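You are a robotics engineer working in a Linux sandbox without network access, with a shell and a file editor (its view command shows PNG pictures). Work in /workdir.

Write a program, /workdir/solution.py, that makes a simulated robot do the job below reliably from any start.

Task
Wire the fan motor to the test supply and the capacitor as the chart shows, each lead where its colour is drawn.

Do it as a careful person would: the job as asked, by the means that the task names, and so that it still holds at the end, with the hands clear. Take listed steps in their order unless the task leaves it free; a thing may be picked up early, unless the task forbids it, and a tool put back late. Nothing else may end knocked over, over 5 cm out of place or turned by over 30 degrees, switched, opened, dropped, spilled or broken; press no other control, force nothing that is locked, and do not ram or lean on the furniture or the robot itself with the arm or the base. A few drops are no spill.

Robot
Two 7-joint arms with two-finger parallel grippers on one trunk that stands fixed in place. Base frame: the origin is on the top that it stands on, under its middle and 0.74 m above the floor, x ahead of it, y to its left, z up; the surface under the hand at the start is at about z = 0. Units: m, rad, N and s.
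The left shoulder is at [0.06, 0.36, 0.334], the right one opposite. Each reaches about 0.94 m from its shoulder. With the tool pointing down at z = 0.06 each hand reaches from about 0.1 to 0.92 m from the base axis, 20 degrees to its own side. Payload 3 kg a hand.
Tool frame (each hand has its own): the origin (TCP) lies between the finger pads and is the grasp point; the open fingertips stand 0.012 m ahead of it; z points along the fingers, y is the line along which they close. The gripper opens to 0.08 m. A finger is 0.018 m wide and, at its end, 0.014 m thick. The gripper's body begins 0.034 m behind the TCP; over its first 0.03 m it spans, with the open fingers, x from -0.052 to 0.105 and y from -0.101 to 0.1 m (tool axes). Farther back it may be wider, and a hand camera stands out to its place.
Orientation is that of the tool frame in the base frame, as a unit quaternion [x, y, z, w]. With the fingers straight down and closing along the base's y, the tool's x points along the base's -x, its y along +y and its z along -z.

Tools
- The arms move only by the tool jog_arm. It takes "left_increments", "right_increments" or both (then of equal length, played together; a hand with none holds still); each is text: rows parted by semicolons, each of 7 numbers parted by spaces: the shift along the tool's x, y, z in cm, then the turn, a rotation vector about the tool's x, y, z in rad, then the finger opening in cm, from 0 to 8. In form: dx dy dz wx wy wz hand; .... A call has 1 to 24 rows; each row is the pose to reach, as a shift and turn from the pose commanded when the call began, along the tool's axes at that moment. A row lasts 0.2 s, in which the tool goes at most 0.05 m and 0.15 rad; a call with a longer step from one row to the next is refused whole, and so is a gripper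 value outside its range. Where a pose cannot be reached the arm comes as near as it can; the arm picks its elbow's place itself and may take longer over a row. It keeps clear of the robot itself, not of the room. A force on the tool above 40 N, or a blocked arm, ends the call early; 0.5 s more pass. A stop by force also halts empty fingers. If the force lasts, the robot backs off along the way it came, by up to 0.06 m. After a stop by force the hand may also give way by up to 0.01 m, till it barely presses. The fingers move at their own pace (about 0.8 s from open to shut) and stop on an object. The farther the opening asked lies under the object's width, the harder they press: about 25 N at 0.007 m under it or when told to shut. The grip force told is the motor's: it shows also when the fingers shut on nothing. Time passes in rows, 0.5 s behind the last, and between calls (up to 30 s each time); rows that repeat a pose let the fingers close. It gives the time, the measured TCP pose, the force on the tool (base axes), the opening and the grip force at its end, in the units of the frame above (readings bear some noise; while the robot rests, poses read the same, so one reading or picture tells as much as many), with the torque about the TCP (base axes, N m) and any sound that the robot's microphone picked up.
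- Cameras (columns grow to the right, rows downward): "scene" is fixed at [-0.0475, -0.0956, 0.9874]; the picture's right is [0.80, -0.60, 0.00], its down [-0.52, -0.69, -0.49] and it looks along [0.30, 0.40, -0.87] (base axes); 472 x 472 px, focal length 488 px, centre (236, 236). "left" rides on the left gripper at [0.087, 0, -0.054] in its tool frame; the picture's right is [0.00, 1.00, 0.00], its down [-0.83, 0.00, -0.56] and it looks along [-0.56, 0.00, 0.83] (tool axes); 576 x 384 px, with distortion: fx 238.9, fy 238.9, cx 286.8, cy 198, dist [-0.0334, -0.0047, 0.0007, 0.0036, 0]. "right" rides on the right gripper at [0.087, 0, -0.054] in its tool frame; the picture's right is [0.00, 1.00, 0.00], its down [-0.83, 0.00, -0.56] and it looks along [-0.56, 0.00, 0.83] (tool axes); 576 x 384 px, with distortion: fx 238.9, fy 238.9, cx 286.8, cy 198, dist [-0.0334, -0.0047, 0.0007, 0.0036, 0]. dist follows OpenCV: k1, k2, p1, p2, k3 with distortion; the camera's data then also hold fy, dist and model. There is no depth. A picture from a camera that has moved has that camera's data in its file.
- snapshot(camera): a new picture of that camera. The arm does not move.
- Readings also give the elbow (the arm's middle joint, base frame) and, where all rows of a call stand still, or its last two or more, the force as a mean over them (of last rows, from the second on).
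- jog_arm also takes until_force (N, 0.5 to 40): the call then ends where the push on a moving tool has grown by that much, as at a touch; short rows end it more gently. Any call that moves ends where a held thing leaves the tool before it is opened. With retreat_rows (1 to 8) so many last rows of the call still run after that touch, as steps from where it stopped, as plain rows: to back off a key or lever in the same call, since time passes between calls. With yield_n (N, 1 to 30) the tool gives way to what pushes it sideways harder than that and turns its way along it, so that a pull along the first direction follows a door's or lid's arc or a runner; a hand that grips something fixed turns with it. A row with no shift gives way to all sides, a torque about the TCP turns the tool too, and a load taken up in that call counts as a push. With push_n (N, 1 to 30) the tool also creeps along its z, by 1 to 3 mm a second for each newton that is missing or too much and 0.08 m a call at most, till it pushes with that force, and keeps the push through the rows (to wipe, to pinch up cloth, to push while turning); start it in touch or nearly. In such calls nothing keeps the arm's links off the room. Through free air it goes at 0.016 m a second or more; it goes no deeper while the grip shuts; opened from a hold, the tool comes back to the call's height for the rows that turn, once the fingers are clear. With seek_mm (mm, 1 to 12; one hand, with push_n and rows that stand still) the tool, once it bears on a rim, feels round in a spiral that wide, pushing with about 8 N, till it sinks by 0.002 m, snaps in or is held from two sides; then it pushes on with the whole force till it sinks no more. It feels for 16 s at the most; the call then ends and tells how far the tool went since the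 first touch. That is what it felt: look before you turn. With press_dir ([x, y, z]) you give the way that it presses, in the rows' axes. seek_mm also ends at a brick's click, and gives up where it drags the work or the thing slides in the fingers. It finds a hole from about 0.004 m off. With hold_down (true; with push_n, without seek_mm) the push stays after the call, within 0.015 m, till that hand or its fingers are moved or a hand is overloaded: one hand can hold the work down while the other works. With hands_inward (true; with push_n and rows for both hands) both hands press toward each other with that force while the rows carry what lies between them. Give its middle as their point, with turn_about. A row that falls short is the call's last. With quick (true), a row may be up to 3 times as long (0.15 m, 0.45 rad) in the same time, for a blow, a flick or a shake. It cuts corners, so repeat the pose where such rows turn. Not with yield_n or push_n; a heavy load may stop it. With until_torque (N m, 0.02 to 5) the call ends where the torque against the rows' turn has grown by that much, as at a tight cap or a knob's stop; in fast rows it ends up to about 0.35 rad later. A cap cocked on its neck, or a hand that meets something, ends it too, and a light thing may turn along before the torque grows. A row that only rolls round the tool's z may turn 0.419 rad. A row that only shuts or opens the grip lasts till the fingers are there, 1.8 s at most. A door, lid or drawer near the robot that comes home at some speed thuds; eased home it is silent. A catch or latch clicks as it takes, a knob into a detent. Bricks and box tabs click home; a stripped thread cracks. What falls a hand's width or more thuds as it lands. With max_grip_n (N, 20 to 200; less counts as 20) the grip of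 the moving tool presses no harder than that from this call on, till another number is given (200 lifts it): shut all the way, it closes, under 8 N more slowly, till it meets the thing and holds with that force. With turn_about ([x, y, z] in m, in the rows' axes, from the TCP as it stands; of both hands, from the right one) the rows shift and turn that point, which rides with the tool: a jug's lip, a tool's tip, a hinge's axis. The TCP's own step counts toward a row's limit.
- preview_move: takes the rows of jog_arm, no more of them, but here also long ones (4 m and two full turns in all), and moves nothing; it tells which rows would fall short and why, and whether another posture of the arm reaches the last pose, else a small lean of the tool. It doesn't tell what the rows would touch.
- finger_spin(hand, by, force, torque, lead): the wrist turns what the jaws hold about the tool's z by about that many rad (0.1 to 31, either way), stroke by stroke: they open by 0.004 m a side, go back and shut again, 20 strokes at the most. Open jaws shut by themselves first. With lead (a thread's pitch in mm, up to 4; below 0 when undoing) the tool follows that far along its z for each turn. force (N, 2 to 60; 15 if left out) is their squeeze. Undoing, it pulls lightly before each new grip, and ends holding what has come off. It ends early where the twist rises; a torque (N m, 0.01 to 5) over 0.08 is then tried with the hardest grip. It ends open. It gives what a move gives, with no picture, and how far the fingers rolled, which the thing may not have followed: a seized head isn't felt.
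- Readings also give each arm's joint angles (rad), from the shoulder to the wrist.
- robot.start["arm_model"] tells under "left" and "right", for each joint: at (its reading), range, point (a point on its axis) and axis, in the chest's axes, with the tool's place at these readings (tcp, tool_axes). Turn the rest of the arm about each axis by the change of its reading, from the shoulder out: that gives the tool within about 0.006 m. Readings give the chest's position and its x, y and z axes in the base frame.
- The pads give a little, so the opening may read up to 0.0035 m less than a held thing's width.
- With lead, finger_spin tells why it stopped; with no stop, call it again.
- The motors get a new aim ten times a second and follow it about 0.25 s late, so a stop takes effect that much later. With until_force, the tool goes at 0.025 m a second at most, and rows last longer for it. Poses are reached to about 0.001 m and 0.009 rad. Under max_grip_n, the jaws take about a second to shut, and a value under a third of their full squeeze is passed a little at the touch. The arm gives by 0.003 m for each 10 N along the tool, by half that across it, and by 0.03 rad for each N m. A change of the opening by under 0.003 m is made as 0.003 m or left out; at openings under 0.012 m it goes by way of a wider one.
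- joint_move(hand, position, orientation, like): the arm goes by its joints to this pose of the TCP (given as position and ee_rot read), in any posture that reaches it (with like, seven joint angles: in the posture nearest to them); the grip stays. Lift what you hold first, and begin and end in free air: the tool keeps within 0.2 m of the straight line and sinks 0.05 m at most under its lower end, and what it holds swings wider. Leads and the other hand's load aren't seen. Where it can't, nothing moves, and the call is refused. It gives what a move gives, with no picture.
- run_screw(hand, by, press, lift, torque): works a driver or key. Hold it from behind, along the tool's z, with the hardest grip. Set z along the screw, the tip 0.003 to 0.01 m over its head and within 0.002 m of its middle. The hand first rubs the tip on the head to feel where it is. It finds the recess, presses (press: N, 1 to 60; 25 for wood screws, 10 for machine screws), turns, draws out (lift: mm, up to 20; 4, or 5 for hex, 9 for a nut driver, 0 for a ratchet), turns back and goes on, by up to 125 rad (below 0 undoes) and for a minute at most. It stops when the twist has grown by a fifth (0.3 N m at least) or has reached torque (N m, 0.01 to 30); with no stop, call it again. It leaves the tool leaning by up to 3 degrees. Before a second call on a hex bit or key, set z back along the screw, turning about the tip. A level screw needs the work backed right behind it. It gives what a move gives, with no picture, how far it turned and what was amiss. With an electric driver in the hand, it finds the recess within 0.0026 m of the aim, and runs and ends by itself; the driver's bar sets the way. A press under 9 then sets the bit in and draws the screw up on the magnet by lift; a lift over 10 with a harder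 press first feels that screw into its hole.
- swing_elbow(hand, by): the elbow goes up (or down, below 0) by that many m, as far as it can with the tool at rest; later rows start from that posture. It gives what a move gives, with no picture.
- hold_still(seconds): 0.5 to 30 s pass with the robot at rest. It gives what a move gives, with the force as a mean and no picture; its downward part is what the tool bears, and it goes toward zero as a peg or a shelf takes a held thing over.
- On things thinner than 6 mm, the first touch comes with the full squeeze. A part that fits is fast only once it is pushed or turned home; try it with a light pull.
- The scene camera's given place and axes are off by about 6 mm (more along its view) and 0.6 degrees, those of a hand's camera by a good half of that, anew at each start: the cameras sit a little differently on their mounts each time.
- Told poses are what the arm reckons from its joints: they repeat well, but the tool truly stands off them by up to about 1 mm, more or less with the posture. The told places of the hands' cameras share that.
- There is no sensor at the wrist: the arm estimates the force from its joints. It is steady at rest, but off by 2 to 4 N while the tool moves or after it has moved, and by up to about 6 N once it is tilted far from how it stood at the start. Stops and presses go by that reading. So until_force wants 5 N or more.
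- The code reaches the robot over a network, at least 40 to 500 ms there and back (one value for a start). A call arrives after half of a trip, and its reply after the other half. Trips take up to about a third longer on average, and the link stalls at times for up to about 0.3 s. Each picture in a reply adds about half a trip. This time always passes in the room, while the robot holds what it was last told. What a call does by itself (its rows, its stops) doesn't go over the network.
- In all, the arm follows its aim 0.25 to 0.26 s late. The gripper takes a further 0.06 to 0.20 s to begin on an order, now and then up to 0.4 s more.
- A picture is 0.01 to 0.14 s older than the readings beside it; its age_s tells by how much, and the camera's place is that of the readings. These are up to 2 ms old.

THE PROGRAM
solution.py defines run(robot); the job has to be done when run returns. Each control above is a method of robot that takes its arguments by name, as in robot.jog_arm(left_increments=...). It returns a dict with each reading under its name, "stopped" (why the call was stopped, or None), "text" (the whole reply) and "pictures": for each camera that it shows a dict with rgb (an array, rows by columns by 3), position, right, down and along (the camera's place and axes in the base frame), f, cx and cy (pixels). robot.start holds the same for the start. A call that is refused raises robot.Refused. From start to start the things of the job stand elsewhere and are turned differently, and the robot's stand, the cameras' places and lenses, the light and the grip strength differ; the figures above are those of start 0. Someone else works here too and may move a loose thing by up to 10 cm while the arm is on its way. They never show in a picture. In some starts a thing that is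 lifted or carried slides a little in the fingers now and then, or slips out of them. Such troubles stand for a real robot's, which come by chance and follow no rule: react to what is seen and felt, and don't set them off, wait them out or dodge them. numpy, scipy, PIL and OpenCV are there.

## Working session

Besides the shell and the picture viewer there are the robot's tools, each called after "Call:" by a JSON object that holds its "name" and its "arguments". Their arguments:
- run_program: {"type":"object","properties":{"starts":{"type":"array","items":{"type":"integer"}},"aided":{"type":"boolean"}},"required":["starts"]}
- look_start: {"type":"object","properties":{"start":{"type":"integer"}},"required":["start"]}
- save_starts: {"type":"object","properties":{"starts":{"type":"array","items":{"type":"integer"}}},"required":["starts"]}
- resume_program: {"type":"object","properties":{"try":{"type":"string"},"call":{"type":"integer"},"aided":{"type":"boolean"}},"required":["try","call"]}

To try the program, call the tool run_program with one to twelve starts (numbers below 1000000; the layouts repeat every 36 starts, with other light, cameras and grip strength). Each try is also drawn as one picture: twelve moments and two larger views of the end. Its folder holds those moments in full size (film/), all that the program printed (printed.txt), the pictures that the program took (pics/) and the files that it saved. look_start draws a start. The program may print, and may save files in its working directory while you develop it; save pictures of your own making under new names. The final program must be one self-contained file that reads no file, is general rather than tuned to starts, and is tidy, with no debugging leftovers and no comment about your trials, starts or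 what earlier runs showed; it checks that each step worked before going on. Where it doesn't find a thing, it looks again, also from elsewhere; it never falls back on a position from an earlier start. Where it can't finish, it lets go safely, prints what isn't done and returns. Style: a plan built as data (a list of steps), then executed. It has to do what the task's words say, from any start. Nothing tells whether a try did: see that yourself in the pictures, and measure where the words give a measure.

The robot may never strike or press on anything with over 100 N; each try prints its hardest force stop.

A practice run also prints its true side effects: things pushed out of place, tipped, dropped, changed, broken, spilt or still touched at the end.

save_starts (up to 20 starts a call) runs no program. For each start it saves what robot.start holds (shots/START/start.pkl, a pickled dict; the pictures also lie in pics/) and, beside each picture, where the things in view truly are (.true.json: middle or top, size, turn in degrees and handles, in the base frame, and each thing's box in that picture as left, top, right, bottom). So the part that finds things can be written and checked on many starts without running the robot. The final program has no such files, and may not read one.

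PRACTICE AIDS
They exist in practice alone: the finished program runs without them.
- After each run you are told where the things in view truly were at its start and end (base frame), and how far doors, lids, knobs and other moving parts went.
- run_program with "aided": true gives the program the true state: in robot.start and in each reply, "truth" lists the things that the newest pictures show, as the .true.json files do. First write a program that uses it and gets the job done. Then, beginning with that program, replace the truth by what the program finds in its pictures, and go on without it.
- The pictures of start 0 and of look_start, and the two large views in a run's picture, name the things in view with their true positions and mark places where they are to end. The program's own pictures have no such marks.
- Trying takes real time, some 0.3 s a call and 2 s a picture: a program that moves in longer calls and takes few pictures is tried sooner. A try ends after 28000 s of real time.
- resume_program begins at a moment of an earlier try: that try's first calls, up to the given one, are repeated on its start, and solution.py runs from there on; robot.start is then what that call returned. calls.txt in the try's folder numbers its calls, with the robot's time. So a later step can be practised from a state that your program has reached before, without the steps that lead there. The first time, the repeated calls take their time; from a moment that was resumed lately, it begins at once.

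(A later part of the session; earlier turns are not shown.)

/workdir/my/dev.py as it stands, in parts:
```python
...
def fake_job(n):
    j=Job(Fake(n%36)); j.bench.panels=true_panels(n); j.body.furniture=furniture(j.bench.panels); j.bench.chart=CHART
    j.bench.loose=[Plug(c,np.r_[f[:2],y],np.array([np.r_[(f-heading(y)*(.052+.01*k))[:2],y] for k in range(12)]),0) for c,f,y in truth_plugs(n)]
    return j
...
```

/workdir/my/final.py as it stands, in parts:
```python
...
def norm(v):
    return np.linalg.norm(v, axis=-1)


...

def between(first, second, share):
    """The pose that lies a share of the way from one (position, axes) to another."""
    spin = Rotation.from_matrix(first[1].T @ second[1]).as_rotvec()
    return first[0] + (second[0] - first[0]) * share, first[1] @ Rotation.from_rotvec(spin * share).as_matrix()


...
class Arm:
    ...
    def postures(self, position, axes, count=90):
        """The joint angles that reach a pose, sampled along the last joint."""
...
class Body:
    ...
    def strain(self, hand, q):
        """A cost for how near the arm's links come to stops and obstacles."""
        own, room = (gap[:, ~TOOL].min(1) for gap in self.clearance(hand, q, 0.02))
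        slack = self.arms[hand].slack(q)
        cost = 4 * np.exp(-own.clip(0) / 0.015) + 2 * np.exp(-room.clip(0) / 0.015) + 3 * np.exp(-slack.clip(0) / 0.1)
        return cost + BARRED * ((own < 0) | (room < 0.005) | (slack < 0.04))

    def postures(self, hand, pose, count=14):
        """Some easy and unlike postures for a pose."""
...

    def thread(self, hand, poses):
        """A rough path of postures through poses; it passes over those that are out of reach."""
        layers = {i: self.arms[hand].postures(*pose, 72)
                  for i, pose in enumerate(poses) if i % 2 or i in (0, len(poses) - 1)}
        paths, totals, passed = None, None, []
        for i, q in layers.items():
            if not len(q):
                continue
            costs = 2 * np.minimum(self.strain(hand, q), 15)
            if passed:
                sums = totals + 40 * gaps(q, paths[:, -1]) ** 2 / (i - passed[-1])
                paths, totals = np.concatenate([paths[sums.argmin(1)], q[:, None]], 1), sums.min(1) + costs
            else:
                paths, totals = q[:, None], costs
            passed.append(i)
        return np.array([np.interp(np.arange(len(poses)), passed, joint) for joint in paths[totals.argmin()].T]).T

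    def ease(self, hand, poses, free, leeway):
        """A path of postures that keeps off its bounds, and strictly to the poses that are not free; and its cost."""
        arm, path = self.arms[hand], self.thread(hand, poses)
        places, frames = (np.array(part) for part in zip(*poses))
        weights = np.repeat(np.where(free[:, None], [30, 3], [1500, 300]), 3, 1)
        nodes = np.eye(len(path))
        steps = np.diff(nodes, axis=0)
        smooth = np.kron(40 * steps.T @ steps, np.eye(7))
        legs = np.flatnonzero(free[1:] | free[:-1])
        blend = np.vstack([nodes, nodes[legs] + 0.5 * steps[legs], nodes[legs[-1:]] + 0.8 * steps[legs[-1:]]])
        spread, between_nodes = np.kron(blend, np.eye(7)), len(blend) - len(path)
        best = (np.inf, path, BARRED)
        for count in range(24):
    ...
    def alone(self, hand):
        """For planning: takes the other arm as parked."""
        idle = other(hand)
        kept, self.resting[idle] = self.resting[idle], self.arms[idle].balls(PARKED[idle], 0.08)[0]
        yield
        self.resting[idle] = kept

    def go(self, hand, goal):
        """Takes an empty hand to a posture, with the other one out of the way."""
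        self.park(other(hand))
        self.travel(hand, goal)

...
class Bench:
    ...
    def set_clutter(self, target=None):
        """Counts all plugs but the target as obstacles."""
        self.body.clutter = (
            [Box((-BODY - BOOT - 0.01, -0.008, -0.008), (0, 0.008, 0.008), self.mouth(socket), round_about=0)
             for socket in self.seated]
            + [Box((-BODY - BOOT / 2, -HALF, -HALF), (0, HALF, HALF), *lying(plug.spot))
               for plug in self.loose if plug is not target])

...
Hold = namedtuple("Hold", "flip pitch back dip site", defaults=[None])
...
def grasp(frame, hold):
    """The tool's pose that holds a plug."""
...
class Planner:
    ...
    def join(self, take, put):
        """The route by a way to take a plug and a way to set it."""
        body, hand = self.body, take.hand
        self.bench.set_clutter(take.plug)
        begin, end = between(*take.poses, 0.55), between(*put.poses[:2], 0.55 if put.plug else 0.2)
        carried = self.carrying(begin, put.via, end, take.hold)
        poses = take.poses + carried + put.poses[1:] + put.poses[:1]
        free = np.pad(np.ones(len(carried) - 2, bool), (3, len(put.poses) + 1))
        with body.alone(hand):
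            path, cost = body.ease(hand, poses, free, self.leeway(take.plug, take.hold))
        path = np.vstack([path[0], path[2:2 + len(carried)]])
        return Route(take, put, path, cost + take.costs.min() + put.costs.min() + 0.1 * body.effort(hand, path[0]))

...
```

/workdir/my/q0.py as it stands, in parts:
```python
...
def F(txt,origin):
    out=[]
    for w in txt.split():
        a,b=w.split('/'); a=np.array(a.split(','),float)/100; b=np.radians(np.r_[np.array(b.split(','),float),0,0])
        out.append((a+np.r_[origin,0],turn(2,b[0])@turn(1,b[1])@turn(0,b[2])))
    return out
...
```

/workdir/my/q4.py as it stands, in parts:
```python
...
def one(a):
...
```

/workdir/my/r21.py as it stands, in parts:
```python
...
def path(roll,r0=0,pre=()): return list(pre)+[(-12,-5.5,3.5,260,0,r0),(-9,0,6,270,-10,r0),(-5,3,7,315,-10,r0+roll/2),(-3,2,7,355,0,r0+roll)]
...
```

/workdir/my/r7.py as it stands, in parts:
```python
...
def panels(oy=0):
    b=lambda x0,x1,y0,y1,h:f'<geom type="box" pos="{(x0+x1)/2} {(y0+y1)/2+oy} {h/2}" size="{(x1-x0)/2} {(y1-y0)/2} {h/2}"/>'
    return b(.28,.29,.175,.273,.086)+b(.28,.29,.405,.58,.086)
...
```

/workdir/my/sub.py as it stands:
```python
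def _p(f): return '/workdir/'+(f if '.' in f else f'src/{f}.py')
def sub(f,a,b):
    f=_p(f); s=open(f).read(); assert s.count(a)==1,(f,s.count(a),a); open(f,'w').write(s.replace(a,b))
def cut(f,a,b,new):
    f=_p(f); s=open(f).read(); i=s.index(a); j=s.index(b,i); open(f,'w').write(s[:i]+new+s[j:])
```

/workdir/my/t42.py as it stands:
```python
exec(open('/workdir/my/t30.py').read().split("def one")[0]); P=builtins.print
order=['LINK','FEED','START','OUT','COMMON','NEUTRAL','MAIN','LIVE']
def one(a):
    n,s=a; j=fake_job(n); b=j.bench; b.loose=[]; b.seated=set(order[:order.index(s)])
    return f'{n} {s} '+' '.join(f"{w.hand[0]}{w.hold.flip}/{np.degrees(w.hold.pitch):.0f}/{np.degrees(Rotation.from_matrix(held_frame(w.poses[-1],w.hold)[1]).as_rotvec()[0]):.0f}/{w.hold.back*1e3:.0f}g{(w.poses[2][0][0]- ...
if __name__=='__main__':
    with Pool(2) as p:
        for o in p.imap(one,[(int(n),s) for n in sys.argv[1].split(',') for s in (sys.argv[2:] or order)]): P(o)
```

```bash
cd /workdir && export OMP_NUM_THREADS=1 && cat > my/q5.py <<'E'
exec(open('/workdir/my/q4.py').read().split("def one(a)")[0])
j=fake_job(27); b=j.bench; b.loose=[]; b.set_clutter(); body=j.body; P(body.arms['left'].range.T)
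for h in sys.argv[1].split(','):
    hand={'l':'left','r':'right'}[h[0]]; f,pitch,back=map(float,h[1:].split('/')); hold=Hold(int(f),np.radians(pitch),back/1e3,.004); P(h)
    for w in sys.argv[2].split():
        pose=grasp(F(w,b.panels[1])[0],hold)
        with body.alone(hand):
            q=body.arms[hand].postures(*pose,64); c=body.strain(hand,q) if len(q) else []
        ch=[]
        for i in np.argsort(c):
            if c[i]<100 and all(norm(q[i]-q[k])>1.6 for k in ch): ch.append(i)
        P(' ',w,len(q),' '.join('['+' '.join('%.1f'%x for x in q[i])+']%.0f'%c[i] for i in ch[:5]))
E
python my/q5.py l1/20/16,l0/10/14 "-4.5,-45,33/90 -3,-35,21/75 2,-27,16/15 4,-19,15/0 0,-10,12/0 -2.2,-6,4.2/0,0,-20 -2.2,-2,4.2/0,0,-20"; python my/q5.py r1/11/16,r0/10/14 "4,-19,15/0 0,-10,12/0 -2.2,-6,4.2/0,0,-20 -2.2,-6,4.2/0,0,0 -2.2,-2,4.2/0,0,0 -2.2,-2,4.2/0,0,20"
```

```text
[[-2.8623 -1.7279 -2.8623  0.1047 -2.8623 -0.576  -3.6477]
 [ 2.8623  1.7279  2.8623  3.0369  2.8623  3.1241  2.0769]]
l1/20/16
  -4.5,-45,33/90 43 [-0.6 1.0 2.2 2.5 -0.6 1.8 0.4]0 [2.4 -0.9 -0.9 2.5 -0.6 1.7 0.3]0
  -3,-35,21/75 37 [2.0 -1.0 -0.8 3.0 -0.8 1.5 -0.0]2 [-1.1 1.1 2.2 2.9 -0.9 1.6 0.1]2 [0.4 -1.1 0.9 3.0 0.5 1.3 -1.2]4 [-2.7 1.1 -2.2 3.0 0.5 1.3 -1.2]4
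  2,-27,16/15 15 
  4,-19,15/0 0 
  0,-10,12/0 0 
  -2.2,-6,4.2/0,0,-20 42 [-2.0 0.5 0.3 2.8 -2.6 -0.3 -2.2]2 [0.7 -0.7 -2.1 2.8 2.6 -0.3 -0.7]2 [-2.4 0.7 1.1 2.8 2.6 -0.3 -0.7]2 [1.1 -0.5 -2.7 2.8 -2.7 -0.3 -2.0]3 [1.8 -0.4 2.7 2.9 -1.9 -0.5 -2.9]4
  -2.2,-2,4.2/0,0,-20 35 [-1.9 0.5 0.3 2.7 -2.6 -0.4 -2.1]1 [-2.4 0.7 1.0 2.7 2.6 -0.4 -0.8]1 [0.7 -0.7 -2.1 2.7 2.6 -0.4 -0.8]1 [1.1 -0.5 -2.7 2.7 -2.8 -0.4 -1.9]1
l0/10/14
  -4.5,-45,33/90 30 [2.3 -1.1 -0.8 2.6 -0.7 1.6 -2.8]0 [-0.8 1.1 2.3 2.6 -0.7 1.6 -2.8]0 [1.3 -0.7 -0.0 2.6 -0.1 1.3 -3.4]1
  -3,-35,21/75 7 
  2,-27,16/15 14 [0.9 -0.3 0.0 2.9 2.8 -0.5 -1.7]4
  4,-19,15/0 7 
  0,-10,12/0 0 
  -2.2,-6,4.2/0,0,-20 32 [-1.6 0.4 0.1 2.8 -2.6 -0.3 1.2]0 [0.9 -0.6 -2.0 2.8 2.4 -0.4 -3.4]1 [-2.2 0.6 1.2 2.8 2.4 -0.4 -3.4]1 [2.1 -0.4 2.7 2.9 -2.1 -0.5 0.7]1
  -2.2,-2,4.2/0,0,-20 20 [-1.5 0.4 0.1 2.6 -2.7 -0.4 1.3]1 [-2.3 0.7 1.1 2.7 2.4 -0.5 -3.5]1 [0.9 -0.7 -2.0 2.7 2.4 -0.5 -3.5]1 [2.1 -0.4 2.7 2.7 -2.3 -0.5 0.9]2
[[-2.8623 -1.7279 -2.8623  0.1047 -2.8623 -0.576  -3.6477]
 [ 2.8623  1.7279  2.8623  3.0369  2.8623  3.1241  2.0769]]
r1/11/16
  4,-19,15/0 21 
  0,-10,12/0 7 
  -2.2,-6,4.2/0,0,-20 0 
  -2.2,-6,4.2/0,0,0 0 
  -2.2,-2,4.2/0,0,0 0 
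  -2.2,-2,4.2/0,0,20 0 
r0/10/14
  4,-19,15/0 21 
  0,-10,12/0 7 
  -2.2,-6,4.2/0,0,-20 0 
  -2.2,-6,4.2/0,0,0 0 
  -2.2,-2,4.2/0,0,0 0 
  -2.2,-2,4.2/0,0,20 0 
```

```bash
cd /workdir && export OMP_NUM_THREADS=1 && H="-4.5,-52,43/90 -4.5,-45,33/90"; V=1 python my/q4.py 27 START LINK,FEED .3,.12,90 l1/0/-10/23/6,l1/6/-10/16/6 "$H -4,-35,19/75 -2.5,-27,10/15 -2.5,-19,8/0" "$H -3,-38,20/75 0,-33,13/15,10 3,-19,11/0,15 0,-10,9/0,10" "$H -3,-40,20/60 0,-34,14/0,10 4,-20,13/0,20 1,-11,9/0,15" ; python my/q4.py 27 LINK "" .3,.12,90 l1/20/-15/16,l1/11/0/12,l1/6/0/16,l1/0/0/22 "$H -4,-35,19/75 -2.5,-27,10/15 -2.5,-19,8/0" "$H -3,-38,20/75 0,-33,13/15,10 3,-19,11/0,15 0,-10,9/0,10" "$H -3,-40,20/60 0,-34,14/0,10 4,-20,13/0,20 1,-11,9/0,15"; python my/t42.py 27 LINK OUT
```

```text
l1/0/-10/23/6  -4,-35,19/75 -2.5,-27,10/15 -2.5,-19,8/0: cost 193 n48 own 6@47:L8 room 11@45:L8 lee 10@37 slack 0.06@36:j4 stride 1.73@35
    1,-38,8/37,4,-3 -0,-42,2/94,-1,-9 5,-22,11/-47,10,25 -1,-33,11/-23,-4,4 3,-23,11/-9,2,13 6,-19,12/-5,0,5 6,-11,11/8,1,-7 -3,-8,9/13,13,-7
l1/6/-10/16/6  -4,-35,19/75 -2.5,-27,10/15 -2.5,-19,8/0: cost 128 n48 own 6@47:L8 room 12@45:L8 lee 12@38 slack 0.09@47:j5 stride 0.55@28
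    0,-36,11/32,15,-8 2,-33,11/19,11,-7 1,-30,11/7,11,-7 1,-25,11/8,17,-9 3,-20,10/5,10,-12 3,-17,9/1,9,-14 3,-13,8/-1,7,-13 -3,-7,8/23,9,-16
l1/0/-10/23/6  -3,-38,20/75 0,-33,13/15,10 3,-19,11/0,15 0,-10,9/0,10: cost 159 n49 own 6@48:L8 room 11@46:L8 lee 10@38 slack 0.08@38:j6 stride 1.10@30
    1,-40,12/1,8,-20 1,-35,10/10,7,-5 2,-32,10/-0,0,4 3,-21,11/-7,2,16 4,-18,11/-19,6,13 3,-13,10/-7,6,9 2,-11,9/-6,11,5 -3,-7,9/12,14,-3
l1/6/-10/16/6  -3,-38,20/75 0,-33,13/15,10 3,-19,11/0,15 0,-10,9/0,10: cost 161 n49 own 6@48:L8 room 12@46:L8 lee 12@47 slack 0.09@32:j4 stride 1.11@31
    8,-39,13/-27,-12,-15 2,-34,13/1,1,-6 2,-31,12/-3,0,1 2,-23,11/-1,7,12 6,-19,12/-0,4,4 6,-11,12/13,6,-5 -0,-11,8/8,15,-13 -3,-8,8/10,16,-13
l1/0/-10/23/6  -3,-40,20/60 0,-34,14/0,10 4,-20,13/0,20 1,-11,9/0,15: cost 147 n50 own 6@49:L8 room -8@40:L8 lee 11@48 slack 0.11@35:j4 stride 0.42@36
    4,-40,14/18,-18,14 8,-42,8/-7,-17,3 11,-36,13/-16,-11,-15 14,-32,12/-1,-6,-15 14,-23,11/3,-4,-12 2,-12,7/18,10,-4 3,-13,8/2,6,-8 -3,-8,6/11,16,-8
l1/6/-10/16/6  -3,-40,20/60 0,-34,14/0,10 4,-20,13/0,20 1,-11,9/0,15: cost 124 n50 own 6@49:L8 room 12@47:L8 lee 16@48 slack 0.11@42:j6 stride 0.50@32
    2,-40,9/10,11,-16 1,-36,12/-0,9,-12 8,-32,15/-12,-5,-2 8,-20,13/-14,3,1 7,-20,11/-33,8,-2 3,-15,8/-15,13,-4 2,-13,8/-4,10,-10 -3,-7,9/21,10,-14
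l1/20/-15/16  -4,-35,19/75 -2.5,-27,10/15 -2.5,-19,8/0: cost 126 n49 own 11@45:L8 room 14@42:L8 lee 11@37 slack 0.09@37:j6 stride 0.54@30
l1/11/0/12  -4,-35,19/75 -2.5,-27,10/15 -2.5,-19,8/0: put 0 take 3
l1/6/0/16  -4,-35,19/75 -2.5,-27,10/15 -2.5,-19,8/0: cost 128 n48 own 11@45:L8 room 16@42:L8 lee 12@45 slack 0.12@37:j6 stride 0.54@28
l1/0/0/22  -4,-35,19/75 -2.5,-27,10/15 -2.5,-19,8/0: cost 126 n48 own 12@37:L8 room 8@45:L8 lee 9@37 slack 0.08@47:j5 stride 0.56@28
l1/20/-15/16  -3,-38,20/75 0,-33,13/15,10 3,-19,11/0,15 0,-10,9/0,10: cost 127 n51 own 10@40:L8 room 15@44:L8 lee 11@38 slack 0.10@39:j6 stride 0.57@48
l1/11/0/12  -3,-38,20/75 0,-33,13/15,10 3,-19,11/0,15 0,-10,9/0,10: put 0 take 3
l1/6/0/16  -3,-38,20/75 0,-33,13/15,10 3,-19,11/0,15 0,-10,9/0,10: cost 125 n50 own 13@49:L8 room 17@36:L8 lee 11@38 slack 0.09@49:j5 stride 0.66@47
l1/0/0/22  -3,-38,20/75 0,-33,13/15,10 3,-19,11/0,15 0,-10,9/0,10: cost 160 n50 own 12@46:L8 room 8@47:L8 lee 9@38 slack 0.08@38:j6 stride 1.09@30
l1/20/-15/16  -3,-40,20/60 0,-34,14/0,10 4,-20,13/0,20 1,-11,9/0,15: cost 125 n52 own 16@48:L8 room 15@45:L8 lee 12@48 slack 0.11@48:j6 stride 0.58@49
l1/11/0/12  -3,-40,20/60 0,-34,14/0,10 4,-20,13/0,20 1,-11,9/0,15: put 0 take 3
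l1/6/0/16  -3,-40,20/60 0,-34,14/0,10 4,-20,13/0,20 1,-11,9/0,15: cost 130 n52 own 12@48:L8 room 11@47:L8 lee 11@48 slack 0.07@51:j5 stride 0.74@49
l1/0/0/22  -3,-40,20/60 0,-34,14/0,10 4,-20,13/0,20 1,-11,9/0,15: cost 194 n52 own 12@43:L8 room 1@40:L8 lee 14@48 slack 0.01@42:j4 stride 0.88@37
27 LINK l0/10/-10/20g11o11:1.1 l0/18/-15/16g11o13:1.1 l0/5/-10/22g11o13:1.3 l0/10/-15/20g11o17:1.3 l1/35/-40/16g11o35:1.7 l1/20/-15/16g11o11:1.7 l0/31/-40/24g11o35:1.7 l0/25/-20/16g11o14:1.7 l0/18/-20/16g11o20:1.8 l0/5/-15/24g11o18:1.8 l0/31/-20/16g11o10:2.1 l0/0/-10/24g11o16:2.3 l1/20/-20/24g11o14:2.3 l0/25/-30/16g11o28:2.9
27 OUT r0/10/40/16g4o6:3.5 r1/6/40/20g4o5:3.7 r1/11/40/16g4o5:3.8 r0/5/40/20g4o6:3.8 r1/0/40/24g4o6:4.0 r0/0/40/22g7o5:4.2 l1/11/40/16g4o5:7.3 l0/10/40/16g4o6:7.5 l1/0/40/24g4o6:7.7 l1/6/40/20g4o5:7.8 r1/11/46/12g11o8:7.9 r0/10/46/16g11o6:7.9 l0/5/40/20g4o6:8.0 r1/6/46/20g11o6:8.5
```

```bash
cd /workdir && export OMP_NUM_THREADS=1 && python - <<'E'
exec(open('my/sub.py').read())
sub('motion','''        return np.array([np.interp(np.arange(len(poses)), passed, joint) for joint in paths[totals.argmin()].T]).T
''','''        path = paths[totals.argmin()]
        strides = np.abs(np.diff(resampled(path, passed, np.arange(len(poses))), axis=0)).max(1)
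        counts = 1 + (strides * (free[1:] | free[:-1]) / 0.25).astype(int)
        marks = np.r_[0, np.cumsum(np.repeat(1 / counts, counts))].round(6)
        return resampled(path, passed, marks), marks
''')
sub('motion','''    def thread(self, hand, poses):
        """A rough path of postures through poses; it passes over those that are out of reach."""
''','''    def thread(self, hand, poses, free):
        """A rough path of postures through poses, and where among them each lies. It passes over those that are out of
        reach, and has more postures where the joints have far to go."""
''')
sub('motion','''        arm, path = self.arms[hand], self.thread(hand, poses)
        places, frames = (np.array(part) for part in zip(*poses))
''','''        arm, (path, marks) = self.arms[hand], self.thread(hand, poses, free)
        places, frames, free = (np.array(part)[marks.round().astype(int)] for part in (*zip(*poses), free))
        free |= marks % 1 > 0
''')
sub('core','''def between(first''','''def resampled(path, marks, new_marks):
    return np.array([np.interp(new_marks, marks, values) for values in path.T]).T


def between(first''')
sub('plan',"path[2:2 + len(carried)]","path[2:-len(put.poses)]")
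E
H="-4.5,-52,43/90 -4.5,-45,33/90"; V=1 python my/q4.py 27 START LINK,FEED .3,.12,90 l1/0/-10/23/6,l1/6/-10/16/6,l0/10/-20/14 "$H -4,-35,19/75 -2.5,-27,10/15 -2.5,-19,8/0" "$H -3,-38,20/75 0,-33,13/15,10 3,-19,11/0,15 0,-10,9/0,10"  ; time python my/q4.py 27 LINK "" .3,.12,90 l1/20/-15/16,l1/6/0/16,l0/10/-15/20 "$H -4,-35,19/75 -2.5,-27,10/15 -2.5,-19,8/0" "$H -3,-38,20/75 0,-33,13/15,10 3,-19,11/0,15 0,-10,9/0,10"
```

```text
l1/0/-10/23/6  -4,-35,19/75 -2.5,-27,10/15 -2.5,-19,8/0: cost 177 n78 own 6@77:L8 room 11@75:L8 lee 10@68 slack 0.09@76:j6 stride 1.26@52
    1,-31,11/5,-7,4 1,-31,11/-0,-6,6 0,-30,11/-7,-5,9 2,-23,11/-3,0,13 6,-19,12/-4,1,5 1,-11,8/13,9,-13 -0,-10,8/2,9,-10 -3,-8,9/12,13,-7
l1/6/-10/16/6  -4,-35,19/75 -2.5,-27,10/15 -2.5,-19,8/0: cost 128 n54 own 6@53:L8 room 12@51:L8 lee 12@44 slack 0.09@53:j5 stride 0.57@31
    0,-35,12/37,11,-6 1,-33,12/22,9,-6 1,-31,11/8,11,-6 0,-26,11/6,17,-9 4,-20,10/7,11,-11 3,-17,9/2,10,-14 3,-13,8/-0,7,-13 -3,-7,8/23,9,-16
l0/10/-20/14  -4,-35,19/75 -2.5,-27,10/15 -2.5,-19,8/0: cost 174 n64 own 5@63:L8 room 13@52:L8 lee 5@57 slack 0.08@57:j5 stride 0.84@51
    3,-32,12/38,13,-6 -2,-27,12/103,16,8 4,-16,10/-116,-0,12 7,-13,10/-47,-9,-3 6,-15,12/-87,-3,7 7,-15,13/-79,-2,5 3,-12,11/-19,-1,-9 -3,-4,9/15,3,-16
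l1/0/-10/23/6  -3,-38,20/75 0,-33,13/15,10 3,-19,11/0,15 0,-10,9/0,10: cost 158 n57 own 6@56:L8 room 11@54:L8 lee 11@55 slack 0.08@46:j6 stride 1.08@34
    1,-36,11/23,10,-6 1,-35,10/13,5,-3 1,-33,10/-0,1,4 3,-22,11/-7,3,15 4,-18,11/-19,6,12 3,-13,10/-7,6,9 2,-12,9/-6,10,5 -3,-7,9/12,14,-3
l1/6/-10/16/6  -3,-38,20/75 0,-33,13/15,10 3,-19,11/0,15 0,-10,9/0,10: cost 161 n61 own 6@60:L8 room 12@58:L8 lee 11@51 slack 0.09@59:j6 stride 1.04@37
    1,-35,13/17,4,-7 2,-34,13/10,1,-5 2,-31,12/-0,0,2 1,-24,11/-2,6,12 6,-19,12/-0,4,4 6,-11,12/13,6,-5 -0,-11,8/8,15,-13 -3,-8,8/10,16,-13
l0/10/-20/14  -3,-38,20/75 0,-33,13/15,10 3,-19,11/0,15 0,-10,9/0,10: cost 162 n62 own 5@61:L8 room 10@49:L8 lee 10@51 slack 0.06@58:j6 stride 1.08@37
    1,-34,13/15,5,-6 2,-32,12/9,4,-1 -1,-34,12/-6,4,-2 7,-15,13/29,5,1 9,-16,13/8,5,-3 7,-11,11/1,8,-4 0,-10,10/-10,16,-11 -5,-2,7/22,11,-13
l1/20/-15/16  -4,-35,19/75 -2.5,-27,10/15 -2.5,-19,8/0: cost 128 n65 own 12@46:L8 room 14@57:L8 lee 11@45 slack 0.10@46:j6 stride 0.50@33
l1/6/0/16  -4,-35,19/75 -2.5,-27,10/15 -2.5,-19,8/0: cost 127 n64 own 11@60:L8 room 15@57:L8 lee 12@60 slack 0.12@46:j6 stride 0.56@31
l0/10/-15/20  -4,-35,19/75 -2.5,-27,10/15 -2.5,-19,8/0: cost 171 n65 own 13@51:L8 room 14@59:L8 lee 12@61 slack 0.10@61:j6 stride 0.96@51
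l1/20/-15/16  -3,-38,20/75 0,-33,13/15,10 3,-19,11/0,15 0,-10,9/0,10: cost 128 n67 own 10@47:L8 room 15@60:L8 lee 5@47 slack 0.12@62:j6 stride 0.49@34
l1/6/0/16  -3,-38,20/75 0,-33,13/15,10 3,-19,11/0,15 0,-10,9/0,10: cost 122 n59 own 11@54:L8 room 11@53:L8 lee 7@45 slack 0.09@55:j6 stride 0.52@56
l0/10/-15/20  -3,-38,20/75 0,-33,13/15,10 3,-19,11/0,15 0,-10,9/0,10: cost 162 n63 own 8@51:L7 room 10@49:L8 lee 10@51 slack 0.06@58:j6 stride 1.09@37
real	0m19.461s
user	0m30.411s
sys	0m3.648s
```

```bash
cd /workdir; ls; diff -r src bak/src_056; wc -l src/*
```

```text
bak
my
pics
runs
shots
solution.py
src
start0
diff -r src/core.py bak/src_056/core.py
66,69d65
< def resampled(path, marks, new_marks):
<     return np.array([np.interp(new_marks, marks, values) for values in path.T]).T
< 
< 
diff -r src/motion.py bak/src_056/motion.py
111,113c111,112
<     def thread(self, hand, poses, free):
<         """A rough path of postures through poses, and where among them each lies. It passes over those that are out of
<         reach, and has more postures where the joints have far to go."""
---
>     def thread(self, hand, poses):
>         """A rough path of postures through poses; it passes over those that are out of reach."""
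127,131c126
<         path = paths[totals.argmin()]
<         strides = np.abs(np.diff(resampled(path, passed, np.arange(len(poses))), axis=0)).max(1)
<         counts = 1 + (strides * (free[1:] | free[:-1]) / 0.25).astype(int)
<         marks = np.r_[0, np.cumsum(np.repeat(1 / counts, counts))].round(6)
<         return resampled(path, passed, marks), marks
---
>         return np.array([np.interp(np.arange(len(poses)), passed, joint) for joint in paths[totals.argmin()].T]).T
135,137c130,131
<         arm, (path, marks) = self.arms[hand], self.thread(hand, poses, free)
<         places, frames, free = (np.array(part)[marks.round().astype(int)] for part in (*zip(*poses), free))
<         free |= marks % 1 > 0
---
>         arm, path = self.arms[hand], self.thread(hand, poses)
>         places, frames = (np.array(part) for part in zip(*poses))
diff -r src/plan.py bak/src_056/plan.py
221c221
<         path = np.vstack([path[0], path[2:-len(put.poses)]])
---
>         path = np.vstack([path[0], path[2:2 + len(carried)]])
  261 src/bench.py
  240 src/core.py
  156 src/leads.py
  346 src/motion.py
  117 src/panels.py
  293 src/plan.py
  331 src/task.py
  107 src/vision.py
 1851 total
```

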